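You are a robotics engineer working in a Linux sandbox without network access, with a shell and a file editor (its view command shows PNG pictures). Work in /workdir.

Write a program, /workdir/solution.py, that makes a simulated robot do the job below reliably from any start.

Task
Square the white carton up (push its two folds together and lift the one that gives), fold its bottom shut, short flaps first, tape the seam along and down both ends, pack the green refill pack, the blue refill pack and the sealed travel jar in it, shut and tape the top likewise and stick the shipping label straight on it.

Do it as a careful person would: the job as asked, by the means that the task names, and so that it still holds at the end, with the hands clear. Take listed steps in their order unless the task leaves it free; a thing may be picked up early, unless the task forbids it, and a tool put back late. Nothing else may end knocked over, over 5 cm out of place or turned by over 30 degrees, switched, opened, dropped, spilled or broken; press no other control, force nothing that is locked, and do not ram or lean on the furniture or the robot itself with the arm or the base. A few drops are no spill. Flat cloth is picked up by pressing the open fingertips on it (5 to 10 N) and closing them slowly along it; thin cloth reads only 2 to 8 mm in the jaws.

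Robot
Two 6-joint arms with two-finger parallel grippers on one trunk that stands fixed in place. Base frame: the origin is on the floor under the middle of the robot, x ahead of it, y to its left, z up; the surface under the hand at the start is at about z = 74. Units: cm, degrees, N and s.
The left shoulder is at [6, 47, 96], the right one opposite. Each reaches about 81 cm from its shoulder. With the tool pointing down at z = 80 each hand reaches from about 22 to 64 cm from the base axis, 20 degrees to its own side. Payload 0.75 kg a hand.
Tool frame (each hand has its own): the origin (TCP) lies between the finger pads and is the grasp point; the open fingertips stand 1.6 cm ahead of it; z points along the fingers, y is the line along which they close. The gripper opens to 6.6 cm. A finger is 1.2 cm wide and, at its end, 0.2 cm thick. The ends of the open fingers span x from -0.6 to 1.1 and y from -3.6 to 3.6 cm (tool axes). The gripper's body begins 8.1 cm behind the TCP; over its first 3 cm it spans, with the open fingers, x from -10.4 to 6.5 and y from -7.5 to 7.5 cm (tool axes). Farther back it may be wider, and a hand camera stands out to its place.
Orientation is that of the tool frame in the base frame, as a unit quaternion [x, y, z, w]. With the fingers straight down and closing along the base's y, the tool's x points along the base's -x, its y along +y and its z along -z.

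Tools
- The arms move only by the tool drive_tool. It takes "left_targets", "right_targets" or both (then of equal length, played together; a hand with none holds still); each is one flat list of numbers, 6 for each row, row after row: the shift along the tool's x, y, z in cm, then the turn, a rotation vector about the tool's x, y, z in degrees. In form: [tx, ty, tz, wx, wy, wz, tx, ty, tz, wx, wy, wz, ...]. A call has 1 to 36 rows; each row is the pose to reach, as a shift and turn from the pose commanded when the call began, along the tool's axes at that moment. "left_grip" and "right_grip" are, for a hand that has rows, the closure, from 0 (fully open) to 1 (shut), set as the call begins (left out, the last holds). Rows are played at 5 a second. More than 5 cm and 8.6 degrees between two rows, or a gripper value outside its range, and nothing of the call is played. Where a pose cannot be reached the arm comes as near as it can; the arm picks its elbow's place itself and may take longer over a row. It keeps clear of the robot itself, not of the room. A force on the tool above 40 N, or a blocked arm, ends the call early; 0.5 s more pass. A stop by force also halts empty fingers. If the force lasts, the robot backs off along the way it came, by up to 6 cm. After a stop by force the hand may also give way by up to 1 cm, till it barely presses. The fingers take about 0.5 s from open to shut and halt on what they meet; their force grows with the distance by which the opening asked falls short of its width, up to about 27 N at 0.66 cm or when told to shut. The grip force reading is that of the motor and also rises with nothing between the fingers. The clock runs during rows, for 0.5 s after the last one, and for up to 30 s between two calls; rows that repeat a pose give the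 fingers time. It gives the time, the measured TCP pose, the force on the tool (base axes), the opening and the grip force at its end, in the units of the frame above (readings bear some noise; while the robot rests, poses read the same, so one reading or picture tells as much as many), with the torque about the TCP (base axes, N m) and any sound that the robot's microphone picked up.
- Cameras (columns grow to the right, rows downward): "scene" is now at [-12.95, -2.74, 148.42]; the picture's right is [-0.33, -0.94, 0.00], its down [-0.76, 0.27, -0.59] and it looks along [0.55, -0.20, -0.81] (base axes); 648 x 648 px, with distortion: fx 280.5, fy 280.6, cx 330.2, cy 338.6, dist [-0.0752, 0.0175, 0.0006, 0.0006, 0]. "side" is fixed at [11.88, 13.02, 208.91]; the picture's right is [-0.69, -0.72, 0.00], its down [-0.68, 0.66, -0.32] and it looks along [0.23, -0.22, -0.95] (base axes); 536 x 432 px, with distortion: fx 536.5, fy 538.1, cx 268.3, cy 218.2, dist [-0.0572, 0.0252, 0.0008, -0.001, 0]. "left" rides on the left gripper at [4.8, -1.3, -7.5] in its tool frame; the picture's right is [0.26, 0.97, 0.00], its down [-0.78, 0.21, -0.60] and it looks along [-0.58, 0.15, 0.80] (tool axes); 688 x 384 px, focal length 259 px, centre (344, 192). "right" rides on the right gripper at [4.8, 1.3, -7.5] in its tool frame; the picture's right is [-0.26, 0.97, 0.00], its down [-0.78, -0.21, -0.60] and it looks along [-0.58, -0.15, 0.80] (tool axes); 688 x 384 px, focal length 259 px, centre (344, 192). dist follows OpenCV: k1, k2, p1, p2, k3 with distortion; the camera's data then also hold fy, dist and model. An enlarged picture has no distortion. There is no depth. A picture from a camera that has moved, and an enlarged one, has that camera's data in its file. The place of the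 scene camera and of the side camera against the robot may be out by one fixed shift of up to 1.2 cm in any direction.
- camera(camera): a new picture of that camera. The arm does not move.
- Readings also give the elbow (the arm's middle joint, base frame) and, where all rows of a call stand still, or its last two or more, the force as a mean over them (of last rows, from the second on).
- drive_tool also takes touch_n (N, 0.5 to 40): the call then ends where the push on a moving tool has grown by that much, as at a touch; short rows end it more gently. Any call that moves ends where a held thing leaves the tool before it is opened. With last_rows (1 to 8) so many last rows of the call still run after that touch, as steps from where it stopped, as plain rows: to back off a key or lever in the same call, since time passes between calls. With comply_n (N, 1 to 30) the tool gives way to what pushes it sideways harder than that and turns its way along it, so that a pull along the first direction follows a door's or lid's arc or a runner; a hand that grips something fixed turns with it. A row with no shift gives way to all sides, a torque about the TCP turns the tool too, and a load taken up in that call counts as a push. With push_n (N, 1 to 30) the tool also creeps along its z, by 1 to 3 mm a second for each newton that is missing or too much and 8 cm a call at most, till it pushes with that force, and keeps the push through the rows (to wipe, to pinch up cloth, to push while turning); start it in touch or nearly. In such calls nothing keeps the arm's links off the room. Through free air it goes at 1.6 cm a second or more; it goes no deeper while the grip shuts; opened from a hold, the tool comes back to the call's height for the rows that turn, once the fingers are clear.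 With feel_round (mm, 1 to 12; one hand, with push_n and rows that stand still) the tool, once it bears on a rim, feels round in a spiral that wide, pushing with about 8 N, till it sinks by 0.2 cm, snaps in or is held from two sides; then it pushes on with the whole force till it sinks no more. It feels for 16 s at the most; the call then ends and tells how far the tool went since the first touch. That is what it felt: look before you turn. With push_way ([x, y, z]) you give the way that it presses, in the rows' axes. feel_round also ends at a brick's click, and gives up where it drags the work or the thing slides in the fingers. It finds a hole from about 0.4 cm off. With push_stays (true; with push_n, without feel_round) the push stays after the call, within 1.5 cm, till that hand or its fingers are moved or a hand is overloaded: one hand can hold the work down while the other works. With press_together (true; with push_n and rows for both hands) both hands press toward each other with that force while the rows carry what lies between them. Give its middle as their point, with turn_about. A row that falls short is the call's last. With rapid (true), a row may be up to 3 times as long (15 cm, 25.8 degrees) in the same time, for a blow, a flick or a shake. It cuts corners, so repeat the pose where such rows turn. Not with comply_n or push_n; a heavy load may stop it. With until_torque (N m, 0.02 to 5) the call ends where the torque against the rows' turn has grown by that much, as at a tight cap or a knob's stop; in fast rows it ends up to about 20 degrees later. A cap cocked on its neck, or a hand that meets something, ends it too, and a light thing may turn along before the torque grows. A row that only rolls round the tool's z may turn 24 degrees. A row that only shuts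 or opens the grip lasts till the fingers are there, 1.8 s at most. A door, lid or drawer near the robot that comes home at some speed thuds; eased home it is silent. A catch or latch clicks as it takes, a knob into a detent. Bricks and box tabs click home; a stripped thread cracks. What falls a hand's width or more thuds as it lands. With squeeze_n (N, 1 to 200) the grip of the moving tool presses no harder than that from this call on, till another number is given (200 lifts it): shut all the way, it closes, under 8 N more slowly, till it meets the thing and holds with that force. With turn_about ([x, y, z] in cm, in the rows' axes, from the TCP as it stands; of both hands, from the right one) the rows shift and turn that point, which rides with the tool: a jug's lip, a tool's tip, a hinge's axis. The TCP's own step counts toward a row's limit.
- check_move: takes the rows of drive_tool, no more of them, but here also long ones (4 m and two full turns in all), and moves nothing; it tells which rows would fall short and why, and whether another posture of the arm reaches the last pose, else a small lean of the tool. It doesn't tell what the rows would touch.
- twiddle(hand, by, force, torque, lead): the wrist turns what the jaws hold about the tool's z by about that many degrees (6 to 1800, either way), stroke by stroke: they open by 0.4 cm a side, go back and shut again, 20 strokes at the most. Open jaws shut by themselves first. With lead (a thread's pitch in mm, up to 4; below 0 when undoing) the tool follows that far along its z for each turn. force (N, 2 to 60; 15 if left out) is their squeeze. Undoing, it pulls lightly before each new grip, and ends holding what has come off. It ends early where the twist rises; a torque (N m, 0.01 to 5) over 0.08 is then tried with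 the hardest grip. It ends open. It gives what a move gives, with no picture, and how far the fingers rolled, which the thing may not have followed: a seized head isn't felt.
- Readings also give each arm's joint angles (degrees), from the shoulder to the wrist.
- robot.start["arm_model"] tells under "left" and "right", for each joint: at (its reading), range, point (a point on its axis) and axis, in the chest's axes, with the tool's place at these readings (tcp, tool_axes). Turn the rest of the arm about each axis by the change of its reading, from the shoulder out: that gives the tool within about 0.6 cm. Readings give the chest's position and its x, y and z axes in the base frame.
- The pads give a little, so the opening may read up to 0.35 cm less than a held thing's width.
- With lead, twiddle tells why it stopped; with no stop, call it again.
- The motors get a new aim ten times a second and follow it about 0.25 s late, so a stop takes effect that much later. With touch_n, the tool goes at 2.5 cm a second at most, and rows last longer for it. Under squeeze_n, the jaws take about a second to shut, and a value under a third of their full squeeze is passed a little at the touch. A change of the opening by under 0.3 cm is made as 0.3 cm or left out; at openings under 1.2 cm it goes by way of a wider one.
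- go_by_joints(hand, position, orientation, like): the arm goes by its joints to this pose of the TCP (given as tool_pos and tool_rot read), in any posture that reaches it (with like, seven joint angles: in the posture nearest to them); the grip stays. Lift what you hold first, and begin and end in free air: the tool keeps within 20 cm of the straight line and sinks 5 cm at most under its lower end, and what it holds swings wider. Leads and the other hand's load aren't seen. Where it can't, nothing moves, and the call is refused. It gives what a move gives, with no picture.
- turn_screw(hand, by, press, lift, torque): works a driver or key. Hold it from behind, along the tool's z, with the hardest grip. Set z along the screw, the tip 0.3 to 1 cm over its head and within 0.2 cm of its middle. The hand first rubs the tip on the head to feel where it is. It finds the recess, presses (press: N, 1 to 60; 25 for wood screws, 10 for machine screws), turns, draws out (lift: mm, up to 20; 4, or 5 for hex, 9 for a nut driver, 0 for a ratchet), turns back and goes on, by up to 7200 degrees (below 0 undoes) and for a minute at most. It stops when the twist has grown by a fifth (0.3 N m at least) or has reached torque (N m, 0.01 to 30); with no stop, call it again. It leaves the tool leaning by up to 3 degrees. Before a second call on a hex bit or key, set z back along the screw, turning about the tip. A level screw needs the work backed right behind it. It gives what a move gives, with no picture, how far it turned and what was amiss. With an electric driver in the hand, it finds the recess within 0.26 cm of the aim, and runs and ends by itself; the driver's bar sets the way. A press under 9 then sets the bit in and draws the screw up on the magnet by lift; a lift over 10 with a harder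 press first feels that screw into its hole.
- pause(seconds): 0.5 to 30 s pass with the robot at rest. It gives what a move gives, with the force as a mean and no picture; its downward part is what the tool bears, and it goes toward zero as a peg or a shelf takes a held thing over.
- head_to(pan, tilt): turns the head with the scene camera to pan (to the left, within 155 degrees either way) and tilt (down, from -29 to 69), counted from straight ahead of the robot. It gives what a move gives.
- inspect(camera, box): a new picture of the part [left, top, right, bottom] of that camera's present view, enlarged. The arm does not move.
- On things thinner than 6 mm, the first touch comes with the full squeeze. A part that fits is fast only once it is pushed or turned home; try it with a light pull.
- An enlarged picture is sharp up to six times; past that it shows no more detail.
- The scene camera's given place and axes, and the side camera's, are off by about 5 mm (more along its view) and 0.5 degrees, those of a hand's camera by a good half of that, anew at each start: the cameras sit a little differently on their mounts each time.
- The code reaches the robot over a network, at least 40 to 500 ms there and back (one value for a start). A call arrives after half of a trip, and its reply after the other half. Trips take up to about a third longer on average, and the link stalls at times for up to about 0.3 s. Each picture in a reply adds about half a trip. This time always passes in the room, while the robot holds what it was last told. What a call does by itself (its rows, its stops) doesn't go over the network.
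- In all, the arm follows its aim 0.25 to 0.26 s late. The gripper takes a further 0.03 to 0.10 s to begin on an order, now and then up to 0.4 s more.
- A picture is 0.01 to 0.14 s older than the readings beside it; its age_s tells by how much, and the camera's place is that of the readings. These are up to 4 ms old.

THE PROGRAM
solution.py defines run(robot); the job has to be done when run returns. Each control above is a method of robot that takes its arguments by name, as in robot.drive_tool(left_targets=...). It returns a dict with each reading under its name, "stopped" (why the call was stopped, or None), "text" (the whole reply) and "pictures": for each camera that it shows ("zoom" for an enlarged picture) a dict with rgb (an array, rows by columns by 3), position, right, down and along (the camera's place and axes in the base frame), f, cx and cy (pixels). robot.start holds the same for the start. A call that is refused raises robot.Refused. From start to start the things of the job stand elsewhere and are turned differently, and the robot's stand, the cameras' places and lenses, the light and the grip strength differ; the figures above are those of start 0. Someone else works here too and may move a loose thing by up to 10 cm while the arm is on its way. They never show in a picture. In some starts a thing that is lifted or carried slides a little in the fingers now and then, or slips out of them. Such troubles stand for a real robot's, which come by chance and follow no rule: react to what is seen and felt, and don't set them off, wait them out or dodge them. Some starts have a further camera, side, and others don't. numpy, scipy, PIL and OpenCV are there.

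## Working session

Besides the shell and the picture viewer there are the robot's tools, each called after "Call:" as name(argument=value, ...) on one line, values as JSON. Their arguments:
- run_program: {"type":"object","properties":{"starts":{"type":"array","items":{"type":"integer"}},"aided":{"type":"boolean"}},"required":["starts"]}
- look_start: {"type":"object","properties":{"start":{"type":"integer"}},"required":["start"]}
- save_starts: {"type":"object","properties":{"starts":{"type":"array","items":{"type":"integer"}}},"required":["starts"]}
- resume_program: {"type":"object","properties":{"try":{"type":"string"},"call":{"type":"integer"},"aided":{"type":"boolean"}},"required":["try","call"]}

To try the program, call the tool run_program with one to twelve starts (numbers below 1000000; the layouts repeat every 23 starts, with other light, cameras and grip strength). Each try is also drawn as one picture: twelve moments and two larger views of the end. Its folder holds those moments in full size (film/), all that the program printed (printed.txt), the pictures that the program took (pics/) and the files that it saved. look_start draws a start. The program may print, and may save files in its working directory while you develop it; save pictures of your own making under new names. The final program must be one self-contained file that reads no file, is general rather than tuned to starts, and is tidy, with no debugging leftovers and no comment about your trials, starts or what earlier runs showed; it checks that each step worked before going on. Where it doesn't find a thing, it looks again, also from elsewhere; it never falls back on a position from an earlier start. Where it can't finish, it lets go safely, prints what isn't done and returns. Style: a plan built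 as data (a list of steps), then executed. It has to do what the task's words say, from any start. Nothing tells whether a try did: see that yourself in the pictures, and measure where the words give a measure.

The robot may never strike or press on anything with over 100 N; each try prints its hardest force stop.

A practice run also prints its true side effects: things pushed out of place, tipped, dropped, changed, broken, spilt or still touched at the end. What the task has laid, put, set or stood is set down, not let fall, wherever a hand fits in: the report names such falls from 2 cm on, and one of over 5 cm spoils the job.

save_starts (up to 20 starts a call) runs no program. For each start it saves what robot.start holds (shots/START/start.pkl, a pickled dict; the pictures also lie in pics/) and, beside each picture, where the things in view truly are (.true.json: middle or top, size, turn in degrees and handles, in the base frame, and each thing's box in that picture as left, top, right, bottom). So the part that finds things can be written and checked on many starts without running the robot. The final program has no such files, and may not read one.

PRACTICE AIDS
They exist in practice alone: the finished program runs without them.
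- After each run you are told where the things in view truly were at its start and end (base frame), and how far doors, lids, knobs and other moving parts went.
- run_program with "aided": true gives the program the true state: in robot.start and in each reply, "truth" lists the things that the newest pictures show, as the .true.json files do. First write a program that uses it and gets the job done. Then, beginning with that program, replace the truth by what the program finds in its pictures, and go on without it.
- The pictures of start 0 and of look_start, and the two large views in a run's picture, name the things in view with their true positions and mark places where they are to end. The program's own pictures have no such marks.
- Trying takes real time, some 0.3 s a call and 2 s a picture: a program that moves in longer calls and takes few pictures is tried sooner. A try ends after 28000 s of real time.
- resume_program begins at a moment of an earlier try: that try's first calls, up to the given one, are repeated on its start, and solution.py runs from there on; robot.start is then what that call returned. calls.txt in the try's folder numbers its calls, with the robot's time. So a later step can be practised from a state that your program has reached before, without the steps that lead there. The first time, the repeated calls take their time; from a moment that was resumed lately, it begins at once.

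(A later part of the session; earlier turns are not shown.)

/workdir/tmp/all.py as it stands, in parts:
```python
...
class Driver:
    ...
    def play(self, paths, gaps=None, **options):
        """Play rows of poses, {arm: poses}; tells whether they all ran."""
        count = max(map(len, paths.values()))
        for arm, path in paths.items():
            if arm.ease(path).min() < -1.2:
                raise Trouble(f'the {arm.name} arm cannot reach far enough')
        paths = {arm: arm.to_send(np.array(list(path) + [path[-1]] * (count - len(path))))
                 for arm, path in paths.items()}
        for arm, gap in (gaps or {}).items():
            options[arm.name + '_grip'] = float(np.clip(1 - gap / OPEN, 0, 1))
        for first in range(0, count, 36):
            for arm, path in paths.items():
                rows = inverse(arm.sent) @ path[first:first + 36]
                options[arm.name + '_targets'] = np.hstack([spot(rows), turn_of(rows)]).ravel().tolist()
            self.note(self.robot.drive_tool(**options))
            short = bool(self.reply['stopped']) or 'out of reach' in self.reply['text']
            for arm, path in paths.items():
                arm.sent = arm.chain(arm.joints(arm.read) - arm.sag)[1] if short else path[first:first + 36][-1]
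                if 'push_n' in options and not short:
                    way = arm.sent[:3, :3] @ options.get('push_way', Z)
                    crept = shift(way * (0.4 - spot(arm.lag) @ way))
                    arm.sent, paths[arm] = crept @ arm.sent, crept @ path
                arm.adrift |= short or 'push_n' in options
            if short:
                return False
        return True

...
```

```bash
cd /workdir && sed 's/pitch/p/; s/roller //; s/drive_tool//' runs/106_start12/printed.txt | head -28 | cut -c1-170
```

```text
   v22 hand gun (55.6 -54.9 76.9 y11) -> (56.2 -54.8 76.9 y12) q 0.85 true (55.5 -55.7 76.9 y10)
#8 take_gun done: call 232 t=504 cpu 1 margin 2.4
   v23 held q 0.84 err [ 0.2  0.5 -0.3] grip [-23.6   3.6   0.1] p 22 off -0.6 0.5 | [19.9  1.6  3.7] lean 33 tilt 3.0 yaw 0.9
   v24 held q 0.81 err [ 0.4 -0.2 -0.2] grip [-23.6   3.5  -0.2] p 21 off -0.3 -0.0 | [-14.8  -0.3  -3.6] lean 17 tilt -0.0 yaw -0.6
#9 reach_wall done: call 244 t=523 cpu 2 margin 2.4
(-11, -6.5, 12) [-23.6   3.6  -0.1] p 22 off 0.2 -0.2 | [-12.   -0.2  -7.2] lean 12 tilt -0.1 yaw 0.4 || box [-0.1  0.7 -0.2] y0 t1 bbf=91 fbf=86 0.24
(-9, -6.5, 9) [-23.6   3.7  -0.1] p 21 off 3.4 -0.0 | [-12.   -0.3  -6.9] lean 14 tilt 0.1 yaw 1.0 || box [-0.1  0.7 -0.2] y0 t1 bbf=91 fbf=86 0.85
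(-8, -6.5, 7) [-23.7   3.7  -0.2] p 20 off 4.8 0.2 | [-12.    0.1  -6.3] lean 14 tilt 1.0 yaw 0.5 || box [-0.1  0.7 -0.2] y0 t1 bbf=91 fbf=86 0.88
(-7, -6.5, 5) [-23.7   3.7  -0.1] p 21 off 5.8 -0.2 | [-12.    0.   -6.2] lean 14 tilt 0.1 yaw 0.8 || box [-0.   0.8 -0.2] y0 t1 bbf=91 fbf=86 1.17
   [258 ]  ['heard: rip']
-5.5 [-23.6   3.7  -0.1] p 20 off 6.0 -1.4 | [-12.    1.2  -5. ] lean 14 tilt 0.8 yaw 2.2 || box [-0.   0.8 -0.2] y0 t1 bbf=91 fbf=86 1.45
-4 [-23.7   3.7  -0.1] p 20 off 5.9 -0.5 | [-12.    1.3  -3.8] lean 14 tilt 1.0 yaw 1.8 || box [-0.   0.8 -0.2] y0 t1 bbf=91 fbf=86 1.72
   [264 ]  ['heard: rip']
-2.5 [-23.7   3.8  -0.1] p 20 off 6.6 0.0 | [-12.1   0.9  -2.4] lean 15 tilt 1.1 yaw 1.5 || box [-0.   0.8 -0.2] y0 t1 bbf=91 fbf=86 1.76
   [267 ]  ['heard: rip']
-1 [-23.7   3.7  -0.1] p 20 off 6.5 1.9 | [-12.1   1.1  -0.8] lean 15 tilt 2.0 yaw -0.5 || box [-0.   0.8 -0.2] y0 t1 bbf=91 fbf=86 1.61
   [270 ]  ['heard: snap']
   v25 held q 0.84 err [ 0.2 -0.  -0.4] grip [-23.8   3.6   0. ] p 19 off 1.8 -0.7 | [-11.5   0.6   2.2] lean 20 tilt 2.0 yaw 2.6
   v26 corner grip [-24.1   3.7  -0.1] p 18 off 6.0 -1.0 | [-12.2   0.2   1.1] lean 24 tilt 0.1 yaw 0.5 || box [-0.   0.8 -0.1] y0 t1 bbf=91 fbf=87
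#10 wall done: call 281 t=559 cpu 2 margin 2.4
left up [-24.6   3.9   0. ] p 18 off 6.3 0.7 | [-12.   -0.2  -1.4] lean 23 tilt -0.0 yaw -1.4 || box [ 0.  -4.8 -0.2] y5 t2 bbf=79 fbf=77 0.69
   v27 steady grip [-24.1   3.7   0. ] p 18 off 6.3 1.7 | [-11.7  -0.1  -1.4] lean 23 tilt 0.1 yaw -2.6 || box [ 0.3 -4.6 -0.3] y5 t2 bbf=90 fbf=87
(-7, 1.3, 20) [-24.2   3.6  -0. ] p 18 off 9.2 2.1 | [-11.6  -0.7  -1.8] lean 30 tilt 0.2 yaw -2.2 || box [ 0.4 -4.6 -0.3] y5 t2 bbf=90 fbf=87 1.58
(-4, 1.3, 28) [-24.5   3.6   0.1] p 20 off 18.6 0.2 | [-11.6  -0.5  -1.4] lean 49 tilt -2.0 yaw -0.0 || box [ 0.5 -4.6 -0.3] y4 t2 bbf=90 fbf=87 1.83
(-1, 1.3, 30) [-25.9   3.6   0.1] p 22 off 29.5 0.6 | [-11.1   0.1  -1.1] lean 61 tilt -2.1 yaw -0.8 || box [ 1.  -4.5 -0.3] y4 t2 bbf=90 fbf=88 1.35
(3, 1.3, 30) [-28.1   4.3   0.3] p 24 off 38.2 0.7 | [-11.1   0.6  -0.9] lean 69 tilt -1.0 yaw -0.8 || box [ 1.  -4.5 -0.3] y4 t2 bbf=90 fbf=88 0.96
(7, 1.3, 30) [-28.3   4.4   0.5] p 15 off 43.7 4.4 | [-9.1  2.6  1. ] lean 75 tilt 9.1 yaw 0.7 || box [ 1.  -4.5 -0.3] y4 t2 bbf=90 fbf=88 1.73
(10, 1.3, 30) [-28.3   4.5   0.5] p 11 off 44.9 4.8 | [-6.2  3.1  1.3] lean 77 tilt 12.1 yaw 2.5 || box [ 1.  -4.5 -0.3] y4 t2 bbf=90 fbf=88 1.53
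```

```bash
cd /workdir && ls && wc -l src/*.py dev/*.py && cat dev/s1.py
```

```text
__pycache__
dev
dry.sh
dv.sh
last.sh
mk.sh
mont.py
pics
res.sh
runs
shots
solution.py
src
start0
tmp
   126 src/a_geo.py
   297 src/b_arm.py
   174 src/c_eye.py
   154 src/d_fit.py
   107 src/d_model.py
   191 src/e_sight.py
    64 src/e_ways.py
   406 src/f_job.py
   139 dev/aid.py
    17 dev/c1.py
     9 dev/draw.py
    73 dev/dry.py
    14 dev/e1.py
    28 dev/e10.py
    22 dev/e11.py
    24 dev/e12.py
    30 dev/e13.py
    19 dev/e14.py
    21 dev/e15.py
    24 dev/e16.py
    16 dev/e17.py
    15 dev/e18.py
    25 dev/e19.py
    27 dev/e2.py
    17 dev/e20.py
    17 dev/e21.py
    22 dev/e22.py
     8 dev/e23.py
    18 dev/e24.py
    19 dev/e25.py
    36 dev/e26.py
    37 dev/e27.py
    10 dev/e28.py
    33 dev/e29.py
    19 dev/e3.py
    39 dev/e30.py
    39 dev/e31.py
    25 dev/e32.py
    27 dev/e33.py
    21 dev/e34.py
    12 dev/e35.py
    10 dev/e36.py
    16 dev/e37.py
    10 dev/e38.py
    15 dev/e39.py
    33 dev/e4.py
    12 dev/e40.py
    10 dev/e41.py
    16 dev/e42.py
    11 dev/e43.py
    12 dev/e44.py
    13 dev/e45.py
    10 dev/e46.py
    11 dev/e47.py
     9 dev/e48.py
    19 dev/e49.py
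    12 dev/e5.py
    15 dev/e50.py
    28 dev/e51.py
    12 dev/e52.py
    30 dev/e6.py
    29 dev/e7.py
    18 dev/e8.py
    18 dev/e9.py
    37 dev/gun0.py
    48 dev/kin.py
    36 dev/lay.py
    72 dev/lib0.py
   161 dev/lib1.py
    34 dev/s1.py
    28 dev/s2.py
     7 dev/see.py
    38 dev/viz.py
   115 dev/x0.py
    44 dev/x1.py
    17 dev/x2.py
     6 dev/x3.py
  3433 total
STEPS=[('survey',),('clear_goods',),('drag_flat',),('square_up',),('stand_up',),('fold_short_flaps',),('fold_long_flaps',),('take_gun',),('reach_wall',),('wall',),('seam',),('finish',)]
def say(j,k):
    T=truth(j); print(k,gunrep(j,T)[1][5:]+boxrep(j,T),j.driver.reply['right_ft_torque'][0])
def wall(j):
    d,left,right=j.driver,j.left,j.right; along=j.top[:3,0]
    d.line(left,shift(-1.2*along)@left.aim,rest=8,push_stays=True,**left.pushing(-Z,16))
    for k in ((-11,-6.5,12),(-9,-6.5,9),(-8,-6.5,7),(-7,-6.5,5)): j.lead_gun([k],Y); say(j,k)
    for z in (-5.5,-4,-2.5,-1): j.lead_gun([(-7,z,5)],Y+Z,step=0.5); say(j,z)
    j.lead_gun([(-12.5,-1,15),(-12.5,3,22),(-9.5,3,18)],Y); j.see_held_gun(0.4)
    j.lead_gun([(-9.5,2.5,18)],X+Y); j.lead_gun([(-9.5,1,18)],X+Y)
    d.line(right,right.aim,rest=10,push_stays=True,**right.pushing(-Z,7)); j.shot('corner')
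def seam(j):
    d,left,right=j.driver,j.left,j.right
    steady=j.top@STEADY[0]
    d.line(left,[shift(5*Z)@left.aim,shift(2*Z)@steady[0]],step=1.5); say(j,'left up')
    d.line(left,steady[1],step=0.8)
    d.line(left,left.aim,rest=6,push_stays=True,**left.pushing(-Z,14)); j.shot('steady')
    for k in ((-7,1.3,20),(-4,1.3,28),(-1,1.3,30),(3,1.3,30),(7,1.3,30),(10,1.3,30)):
        j.trim[2]=spot(right.aim@j.hold)[2]-j.top[2,3]-1.3
        j.lead_gun([k],X+Y,**right.pushing(-Z,7)); say(j,k)
    j.shot('end')
def finish(j):
    d,left,right=j.driver,j.left,j.right; along=j.top[:3,0]
    j.trim[2]=0; j.lead_gun([(11,4,35),(14,3,68)],X+Y+Z,step=1.5); j.see_held_gun(0.4); j.lead_gun([(13.5,0.5,68),(13,-0.5,68)],X+Y+Z); say(j,'near')
    j.lead_gun([(10.5,1,73)],Y); say(j,'on')
    d.line(right,right.aim,rest=8,**right.pushing(-along,6)); say(j,'push'); j.see_held_gun(0.4)
    j.trim=spot(inverse(j.top)@right.aim@j.hold)-spot(inverse(j.top)@right.pose@j.hold)
    u=spot(inverse(j.top)@right.pose@j.hold)[0]
    for z in (-1,-2.5,-4,-5.5):
        j.lead_gun([(u,z,64)],Y+Z,step=0.5); say(j,z)
    j.shot('down')
    for l in (55,45,35,25):
        j.lead_gun([(u,-5.5,l)],Y); say(j,l)
    j.lead_gun([(u+3,-5.5,25),(u+8,-2,25)],Y); j.shot('off')
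```

```bash
cd /workdir && cat src/f_job.py
```

```text
# ---------------------------------------------------------------- the job

class Job(Sight):
    """The steps of the job. `flat` is the frame of the lying carton, in the middle of the wall that it
    lies on; `top` is that of the standing one, in the middle of its upper end. In both, x runs along the
    long walls to the robot's right, y away from the robot and z up."""

    def __init__(self, robot):
        super().__init__(robot)
        self.left, self.right = self.driver.arms

    # ---- choosing places

    def clearance(self, poses, balls, skip=()):
        """The gap between a thing made of balls, at each pose, and the other things."""
        boxes = [PLATFORM] + [box for name, box in self.driver.blocks.items() if name not in skip]
        balls = placed(np.asarray(poses), balls)
        return np.min([box_gap(box, balls).min(-1) for box in boxes], 0)

    def footing(self, poses, points):
        """How far inside the table's front edge these points of a thing stay."""
        return carry(np.asarray(poses), points)[..., 0].min(-1) - self.edge

    def station(self, places, merit, moves, wish, now=None):
        """The place at which the arms have room for all moves, [(arm, ways)], as near as can be to a wish.

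        merit(places) is the room that the carton itself has. If the place `now` is nearly as good, it is kept.
        """
        def rated(places, floor):
            rating = merit(places)
            for arm, ways in moves:
                keep = rating > min(rating.max() - 6, floor)
                places, rating = places[keep], rating[keep]
                rating = np.minimum(rating, self.driver.merit(arm, places[:, None, None] @ np.asarray(ways), ['carton']).max(1))
            return places, np.minimum(rating, 2.5)

        places, rating = rated(places, -1)
        away = norm(spot(places) - spot(wish)) + 0.2 * norm(turn_of(inverse(wish) @ places))
        best = np.argmax(rating - 0.04 * away)
        self.margin = rating[best]
        if now is not None and (rated(now[None], -1)[1][0] > min(rating[best] - 0.8, 1.2)
                                or strides(now, places[best], 1.6, 5) < 1):
            return now
        return places[best]

    def grid(self, z, ys, yaws):
        return np.array([level(x, y, z, yaw) for x, y, yaw in product(self.edge + np.arange(4, 21, 1.5), ys, yaws)])

    def clear_away(self, arm, up=6):
        """Lift a hand off what it touches, and park it."""
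        self.driver.nudge(arm, up * Z)
        self.driver.park(arm)

    # ---- getting to know the place

    def survey(self):
        driver, calibration = self.driver, self.calibration
        driver.blocks = {'unseen': (shift(45, -15, 78), vec(40, 70, 6.5)), 'leaflet': (shift(78, -20, 87), vec(20, 40, 14))}
        for arm in driver.arms:
            driver.park(arm, OPEN)
        backdrop = self.eye.look(vec(50, -12, TABLE), 55)
        for arm in driver.arms:
            lags = []
            for pose in calibration.poses(arm, backdrop, 8):
                driver.travel(arm, pose)
                calibration.sight(arm)
                lags.append(arm.joints(arm.read) - arm.joints(arm.sent))
            arm.sag[1:3] = np.mean(lags, 0)[1:3]
            driver.park(arm)
        calibration.solve()
        if len(calibration.sightings) < 16 or np.median(norm(calibration.misses(calibration.errors))) > 0.2:
            raise Trouble('the fingertips were not seen well enough')
        self.see_all()
        for arm in driver.arms:
            ways = [[tool((x, y, TABLE + z), -Z, Y) for z in (5, -1)]
                    for x in self.edge + np.arange(6, 25, 2) for y in np.arange(-30 + 35 * (arm is self.left), 40, 3)]
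            above, below = driver.choose(arm, ways, gap=0)
            driver.travel(arm, above, 0)
            driver.line(arm, shift(-3 * Z) @ above)
            if not driver.line(arm, shift(-1.5 * Z) @ below, step=0.3, touch_n=8):
                if abs(carry(arm.pose, TIP)[2] - TABLE) < 1:
                    calibration.touches.append((arm, arm.read))
            self.clear_away(arm)
        calibration.solve()
        self.see_all()

    # ---- the goods

    def take(self, arm, name, grasp):
        """Pick one of the goods up; tells whether it is in the hand."""
        driver = self.driver
        driver.travel(arm, shift(8 * Z) @ self.goods[name] @ grasp, OPEN)
        if not self.see_item_from(arm, name):
            return False
        pose = self.goods[name] @ grasp
        driver.line(arm, [shift(5 * Z) @ pose, shift(2.2 * Z) @ pose], step=1.5)
        driver.settle(arm, shift(2.2 * Z) @ pose)
        driver.nudge(arm, -2.4 * Z, step=1, touch_n=20)
        held = abs(driver.grip(arm, 0) - 2 * GOODS[name][1] + 0.15) < 0.5
        if held:
            del driver.blocks[name]
            self.hold = inverse(arm.pose) @ self.goods[name]
            arm.load = placed(self.hold, box_balls(GOODS[name]))
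        driver.line(arm, shift(4 * Z) @ arm.aim, None if held else OPEN, step=1)
        return held

    def move_item(self, arm, name, spots):
        """Set one of the goods down on the first of these spots that suits the arm."""
        driver, start = self.driver, self.goods[name]
        grasps = holds(name)
        merit = driver.merit(arm, np.stack(np.broadcast_arrays(start @ grasps, spots[:, None] @ grasps), 2), [name])
        merit = np.minimum(merit, self.clearance(spots, box_balls(GOODS[name]), [name])[:, None] - 2)
        for k, g in zip(*np.unravel_index(np.argsort(-np.minimum(merit, 2.4).round(), None, 'stable'), merit.shape)):
            if merit[k, g] < 0:
                return False
            if arm.passes(shift(6 * Z) @ start @ grasps[g], shift(6 * Z) @ spots[k] @ grasps[g]):
                break
        if self.take(arm, name, grasps[g]):
            goal = spots[k] @ inverse(self.hold)
            driver.travel(arm, shift(3 * Z) @ goal, upright=True, step=3)
            driver.line(arm, shift(-0.7 * Z) @ goal, step=0.6)
            driver.grip(arm, OPEN)
            arm.load = arm.load[:0]
            self.set_item(name, spots[k])
            driver.nudge(arm, 9 * Z)
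            if self.see_item_from(arm, name):
                return True
        driver.park(arm)
        self.see_item(name)
        return True

    def spots(self, name, ys, yaws, depth=60):
        xs = np.arange(depth, self.edge + 7.5, -2.5)
        return np.array([level(x, y, TABLE + GOODS[name][2], yaw) for y, x, yaw in product(ys, xs, yaws)])

    def clear_goods(self):
        """Stand the goods at the left, out of the way of the carton and the left hand."""
        for _ in range(8):
            waiting = [name for name, pose in self.goods.items()
                       if carry(pose, corners(GOODS[name]))[:, 1].min() < (23 if name == 'jar' else 16)]
            waiting.sort(key=lambda name: -self.goods[name][1, 3])
            if not waiting:
                return self.driver.park(self.left)
            if not any(self.move_item(self.left, name, self.spots(name, range(38, 27 if name == 'jar' else 19, -4), (0, 180)))
                       for name in waiting):
                self.driver.park(self.left)
                self.move_item(self.right, waiting[0], self.spots(waiting[0], (8, 5, 2, -1), range(0, 360, 45), 45))
                self.driver.park(self.right)
        raise Trouble('the goods could not be moved out of the way')

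    # ---- squaring the carton up

    def squaring_place(self):
        def merit(places):
            return np.minimum(self.clearance(places, tube_balls((2, 45, 90, 115, 135)), ['carton']),
                              self.footing(places, [(-END, -2, 0), (28, -2, 0)]))

        return self.station(self.grid(TABLE, np.arange(-30, -3), [heading(self.flat)]), merit, [
            (self.left, STOP), (self.right, [[at_fold(27.5, 0.8), at_fold(13, 15)]]),
            (self.right, either([astride_fold(a) for a in (30, 90, 135)])), (self.right, either([DRAG])),
            (self.right, either([LIP, LIP @ shift(0, 0, -5)]))], self.flat, self.flat)

    def drag_flat(self):
        """Draw the flat carton to where both hands reach its folds."""
        driver, arm = self.driver, self.right
        for _ in range(5):
            self.see_lying()
            start, goal = self.flat, self.squaring_place()
            if goal is start:
                return
            vias = between(start, goal, 0.5), shift((spot(goal) - spot(start)) * X) @ start
            ways = [[between(a, b, s) for a, b in ((start, via), (via, goal)) for s in np.linspace(0, 1, 5)] for via in vias]
            way = np.array(max(ways, key=lambda way: min(2, self.clearance(way[2:], tube_balls([2]), ['carton']).min())))
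            way = driver.choose(arm, either(way @ DRAG), ['carton'])
            driver.travel(arm, shift(5 * Z) @ way[0], OPEN)
            if not self.see_lying():
                driver.line(arm, way[0], step=0.8)
                driver.line(arm, way, step=1, push_n=7)
                driver.settle(arm, way[-1], 0.5, X + Y, push_n=7)
                driver.nudge(arm, 8 * Z)
                self.flat = goal
        raise Trouble('the flat carton could not be drawn into reach')

    def feel_table(self, arm, pose):
        """Touch the table at this pose; tells by how much the hand stands higher than it should there."""
        self.driver.line(arm, shift(1.2 * Z) @ pose, step=1.5)
        self.driver.line(arm, shift(-1.4 * Z) @ pose, step=0.3, touch_n=7)
        return np.clip(arm.pose[2, 3] - pose[2, 3], -0.5, 0.5)

    def open_folds(self, height):
        """Push the two folds together and lift the right one, which the fingertips meet at this height."""
        driver, left, right = self.driver, self.left, self.right
        stop, back = driver.choose(left, self.flat @ STOP, ['carton'], 0)
        driver.travel(left, back, 0)
        driver.travel(right, self.flat @ at_fold(28, 4), 0)
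        if self.see_lying((6, 6, 15)):
            return
        stop = shift(0, 0, self.feel_table(left, stop)) @ stop
        driver.nudge(left, 2.6 * self.flat[:3, 0], step=0.6)
        flat = self.flat @ shift(0, 0, self.feel_table(right, self.flat @ at_fold(27.5, 0.6)))
        driver.settle(right, flat @ at_fold(27.2, height), 0.1, Z)
        flat = shift(spot(right.lag) * Z) @ flat
        way = flat @ [at_fold(x, z) for x, z in ((27, height), (23.5, height), (22.5, 4.5), (22, 6), (21, 10))]
        driver.line(right, way[1:], step=0.5)
        if norm(carry(right.pose, TIP) - carry(left.pose, TIP)) < 36.6:
            arc = flat @ [at_fold(9.3 + 15 * cos(a), 15 * sin(a)) for a in (40, 55, 70, 82)]
            driver.line(right, arc, step=0.8, touch_n=22)
            driver.line(right, [*arc[-2::-1], flat @ at_fold(26, 8), flat @ at_fold(30, 9)], step=1.5)
            self.shear = 25
        else:
            driver.line(right, [way[2], flat @ at_fold(25, 2), flat @ at_fold(28.5, 2)], step=0.8)
        self.see_lying((4, 4, 10), 24)

    def bend_over(self):
        """Push the walls on as far as they go, pressing down on them to keep the carton from sliding."""
        driver, left, right = self.driver, self.left, self.right
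        flat, first = self.flat, self.shear
        keys = flat @ [astride_fold(a) for a in (first, 90, 135)]
        roll = inverse(keys[0]) @ driver.choose(right, either(keys), ['carton'])[0]

        def arc(angles, above):
            return flat @ shift(-1.2, 0, above) @ [astride_fold(a) for a in angles] @ roll

        driver.travel(right, flat @ shift(2.5, 0, 4.5) @ astride_fold(first) @ roll, OPEN)
        driver.line(right, flat @ shift(1.5, 0, 0.3) @ astride_fold(first) @ roll, step=1)
        driver.line(right, arc(np.linspace(first, max(first, 84), 6), 0.3), step=0.8)
        driver.line(right, right.aim, rest=6, push_stays=True, **right.pushing(-Z, 10))
        if carry(left.pose, TIP)[2] < TABLE + 3:
            driver.line(left, shift(3 * Z - 5 * flat[:3, 0]) @ left.aim)
            driver.park(left)
        way = arc(np.linspace(max(first, 84), 135, 6), 0)
        driver.line(right, shift(spot(right.aim) - spot(way[0])) @ way[1:], step=0.6, rest=8, **right.pushing(-Z, 10))
        driver.line(right, [*arc((125, 110, 95), 1.5), *arc([85], 7)], step=1)
        self.shear = 85
        self.see_lying((6, 6, 25), 50)

    def square_up(self):
        """Open the flat carton, and bend its walls so far past the square that they spring back to it."""
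        for height in (0.8, 0.95, 0.65, 0.8, 1.05, 0.7, 0.8, 0.9):
            if self.shear < 15:
                self.open_folds(height)
            if self.shear >= 15:
                self.bend_over()
            if self.shear > 76:
                return
        raise Trouble('the carton does not stay square')

    def stand_up(self):
        """Take the upper bottom flap and stand the carton on its top flaps."""
        driver, arm = self.driver, self.right
        middle = self.flat @ shift(SIDE * cos(self.shear), 0, SIDE + CARD / 2)
        lip = inverse(middle) @ self.flat @ shift(2 * SIDE * cos(self.shear), 0, 0) @ LIP
        upright = shift(-WALL * Z) @ spin(X, -90)
        goal = self.closing_place(ON_FLAPS, [(arm, either([shift(z * Z) @ upright @ lip for z in (0, 7)]))])
        end = goal @ upright
        way = driver.choose(arm, either([middle @ lip, shift(12 * Z) @ middle @ lip,
                                         shift(10 * Z) @ between(middle, end, 0.5) @ lip, shift(6 * Z) @ end @ lip]), ['carton'])
        driver.travel(arm, way[0] @ shift(0, 0, -6), 5.5)
        driver.line(arm, way[0], step=1.5)
        if not 0.05 < driver.grip(arm, 0) < 0.8:
            raise Trouble('the flap was missed')
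        del driver.blocks['carton']
        driver.line(arm, way[1:], step=1.5, turn=5, rest=3)
        self.top, self.flaps = goal, np.zeros(4)
        driver.nudge(arm, -6.3 * Z, step=0.7)
        driver.grip(arm, 4.5)
        driver.line(arm, arm.aim @ shift(0, 0, -7))
        self.see_standing()

    # ---- folding an end shut

    def standing_place(self, z, moves, y, now=None):
        def merit(places):
            return np.minimum(self.clearance(places, box_balls((END, SIDE, 13.6), (0, 0, -6)), ['carton']) - 1,
                              self.footing(places, corners((END, SIDE, 0))) + 1)

        places = self.grid(z, np.arange(-22, 7, 1.5), range(-120, -59, 5))
        return self.station(places, merit, moves, level(self.edge + 11, y, z, -90), now)

    def closing_place(self, z, moves=(), now=None):
        taping = [[gun_at(*key) @ gun_hold(PITCH) for key in TAPING]]
        return self.standing_place(z, [
            (self.left, SEAM[:, [0, -1]]), (self.right, taping),
            (self.left, NEAR_FLAP[:, [0, -1]]),
            (self.left, short_flap(-1)[:, [0, -1]]), (self.right, short_flap(1)[:, [0, -1]]),
            (self.right, FAR_FLAP[:, [0, -1]]), (self.left, STEADY), *moves], -13, now)

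    def fold_short_flaps(self):
        """Fold each against the other hand and pinch it to its wall; so held, the carton is set right."""
        driver, left, right = self.driver, self.left, self.right
        goal = self.closing_place(self.top[2, 3])
        for _ in range(5):
            ways = {}
            for arm, flare in zip(driver.arms, FLAP * np.maximum(-sin(self.flaps), 0)):
                own = short_flap(-arm.side, flare)
                ways[arm] = driver.choose(arm, np.hstack([self.top @ own, goal @ own[:, [-1, -2, 0]]]), ['carton'])
                driver.travel(arm, ways[arm][0], OPEN)
            if self.see_standing(give=(12, 12, 12, 12)):
                continue
            driver.line(left, [ways[left][1], self.top @ shift(1.2, 0, -4.5) @ inverse(self.top) @ ways[left][1]], step=1.2)
            for arm in right, left:
                driver.line(arm, ways[arm][1:7], step=0.9, touch_n=30)
                driver.line(arm, ways[arm][7], 0.3, step=0.9, rest=5)
            driver.lines({arm: shift(0.8 * Z) @ way[7:9] for arm, way in ways.items()}, step=1, turn=3)
            driver.lines({arm: arm.lag @ way[8] for arm, way in ways.items()}, step=1, rest=3)
            driver.lines({arm: [way[9], shift(13 * Z) @ way[9]] for arm, way in ways.items()},
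                         dict.fromkeys(ways, OPEN), step=1.5)
            self.flaps[:2], self.shear, self.top = 100, 90, goal
            self.see_standing((8, 8, 25), (90, 90, 15, 15))
            if self.flaps[:2].min() > 89:
                return
        raise Trouble('the short flaps do not stay shut')

    def fold_long_flaps(self):
        """Fold each against the other hand; then the left one lies across the seam and holds both."""
        driver, left, right = self.driver, self.left, self.right
        far = driver.choose(right, self.top @ FAR_FLAP, ['carton'], 0)
        driver.travel(left, self.top @ NEAR_FLAP[0, 0], 0)
        driver.travel(right, far[0], 0)
        driver.lines({left: self.top @ NEAR_STOP, right: far[1:]}, step=0.9, touch_n=30)
        driver.line(right, right.aim, rest=5, push_stays=True, **right.pushing(-Z, 10))
        driver.line(left, self.top @ NEAR_FLAP[0, 0])
        self.flaps[3] = 88
        self.see_standing((4, 4, 15), (0, 0, 20, 60))
        near = self.top @ NEAR_FLAP[0]
        driver.line(left, near[1:], step=0.9, touch_n=30)
        driver.line(left, [near[-2], near[-3], shift(3 * Z) @ near[-3]], step=1.5)
        self.flaps[2] = 50
        self.see_standing((4, 4, 15), (0, 0, 30, 15))
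        seam = self.top @ SEAM[0]
        driver.line(left, seam[0])
        driver.settle(left, seam[0], 0.3)
        driver.line(left, left.lag @ seam[1:], step=0.8, touch_n=30)
        driver.line(left, left.aim, rest=6, push_stays=True, **left.pushing(-Z, 10))
        driver.nudge(right, 10 * Z + 3 * self.top[:3, 0])
        self.flaps[2] = 88
        self.set_standing(self.top)
        driver.park(right)
        self.see_standing((3, 3, 10), (0, 0, 0, 0))
        _, across, height = carry(inverse(self.top) @ left.pose, TIP)
        if across < 0.7 or abs(height - 0.5) > 1:
            raise Trouble('the long flaps are not shut')

    # ---- taping

    def grip_gun(self):
        driver, arm = self.driver, self.right
        for _ in range(5):
            self.see_gun()
            grips = np.array([gun_hold(tilt - 90) for tilt in (10, 25, 0, 35)])
            grip = inverse(self.gun) @ driver.choose(arm, np.array([shift(z * Z) @ self.gun @ grips for z in (0, 9)]).swapaxes(0, 1), ['gun'])[0]
            driver.travel(arm, shift(9 * Z) @ self.gun @ grip, 5)
            if self.see_gun_from(arm):
                driver.line(arm, [shift(z * Z) @ self.gun @ grip for z in (6, 3.5)], step=1.5)
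                driver.settle(arm, shift(3.5 * Z) @ self.gun @ grip)
                driver.nudge(arm, -2.6 * Z, step=1, touch_n=20)
                if abs(driver.grip(arm, 0) - 2.2) < 0.5:
                    return
                driver.line(arm, shift(7 * Z) @ arm.aim, 5)
            driver.park(arm)
        raise Trouble('the tape gun could not be gripped')

    def airing_place(self):
        """Where the gun can hang, nose down, while the hand swings about its handle."""
        places = np.array([level(x, y, z, yaw) @ spin(Y, 90) @ shift(-GUN_GRIP)
                           for x, y, z, yaw in product(range(30, 55, 4), range(-62, -25, 4), (106, 110, 115), (0, -20, 20))])
        merit = self.driver.merit(self.right, places[:, None] @ [gun_hold(pitch) for pitch in (-5, 20, 40, 60)], ['gun'])
        merit = np.minimum(merit, self.clearance(places, GUN_BALLS, ['gun']) - 5)
        return places[np.argmax(np.minimum(merit, 3) - 0.02 * norm(spot(places) - spot(self.gun)))]

    def take_gun(self):
        """Lift the gun till it hangs, and swing the hand on round to the side of its steel plate."""
        driver, arm = self.driver, self.right
        self.grip_gun()
        del driver.blocks['gun']
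        place = self.airing_place()
        start, end = arm.aim, place @ gun_hold(20)
        driver.line(arm, [shift(9 * Z) @ start, shift(0, 0, 103 - between(start, end, 0.5)[2, 3]) @ between(start, end, 0.5), end], step=1.5, turn=4)
        driver.line(arm, [place @ gun_hold(pitch) for pitch in (35, PITCH + 28)], turn=4, rest=3)
        driver.line(arm, place @ gun_hold(PITCH), turn=4, rest=3)
        self.set_hold(inverse(shift(-1, 0, 0.5) @ gun_hold(PITCH)))

    def gun_way(self, *keys):
        """The hand's poses for these places and leans of the gun."""
        return self.top @ [gun_at(*key) for key in keys] @ inverse(self.hold)

    def gun_miss(self, key):
        """How far the roller is from where it should be, in the carton's axes."""
        return vec(key[0], 0, key[1]) - spot(inverse(self.top) @ self.right.pose @ self.hold)

    def lead_gun(self, keys, free, **options):
        """Lead the roller through these keys, making up for the arm's lag along the `free` axes."""
        for key in keys:
            self.driver.line(self.right, shift(self.top[:3, :3] @ self.trim) @ self.gun_way(key), **{'step': 0.7, 'turn': 3, **options})
            self.trim += np.clip(self.gun_miss(key), -1.2, 1.2) * free

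    def reach_wall(self):
        driver, right = self.driver, self.right
        driver.travel(right, self.gun_way((19, 4, 35))[0], upright=True, step=3, turn=5)
        driver.line(right, right.aim, rest=2)
        self.see_held_gun(1.5)
        driver.line(right, self.gun_way((14, 15, 38), (-9, 15.5, 40), (-15.5, 9, 35), (-16, 2, 26), (-15, -3, 17)),
                    step=2.5, turn=4, rest=3)
        self.see_held_gun(0.4)
        self.trim = np.zeros(3)
        self.lead_gun([(-14.5, -7.5, 14), (-14, -7, 14), (-13.5, -6.5, 14)], X + Y + Z, step=1.5, rest=2)
```

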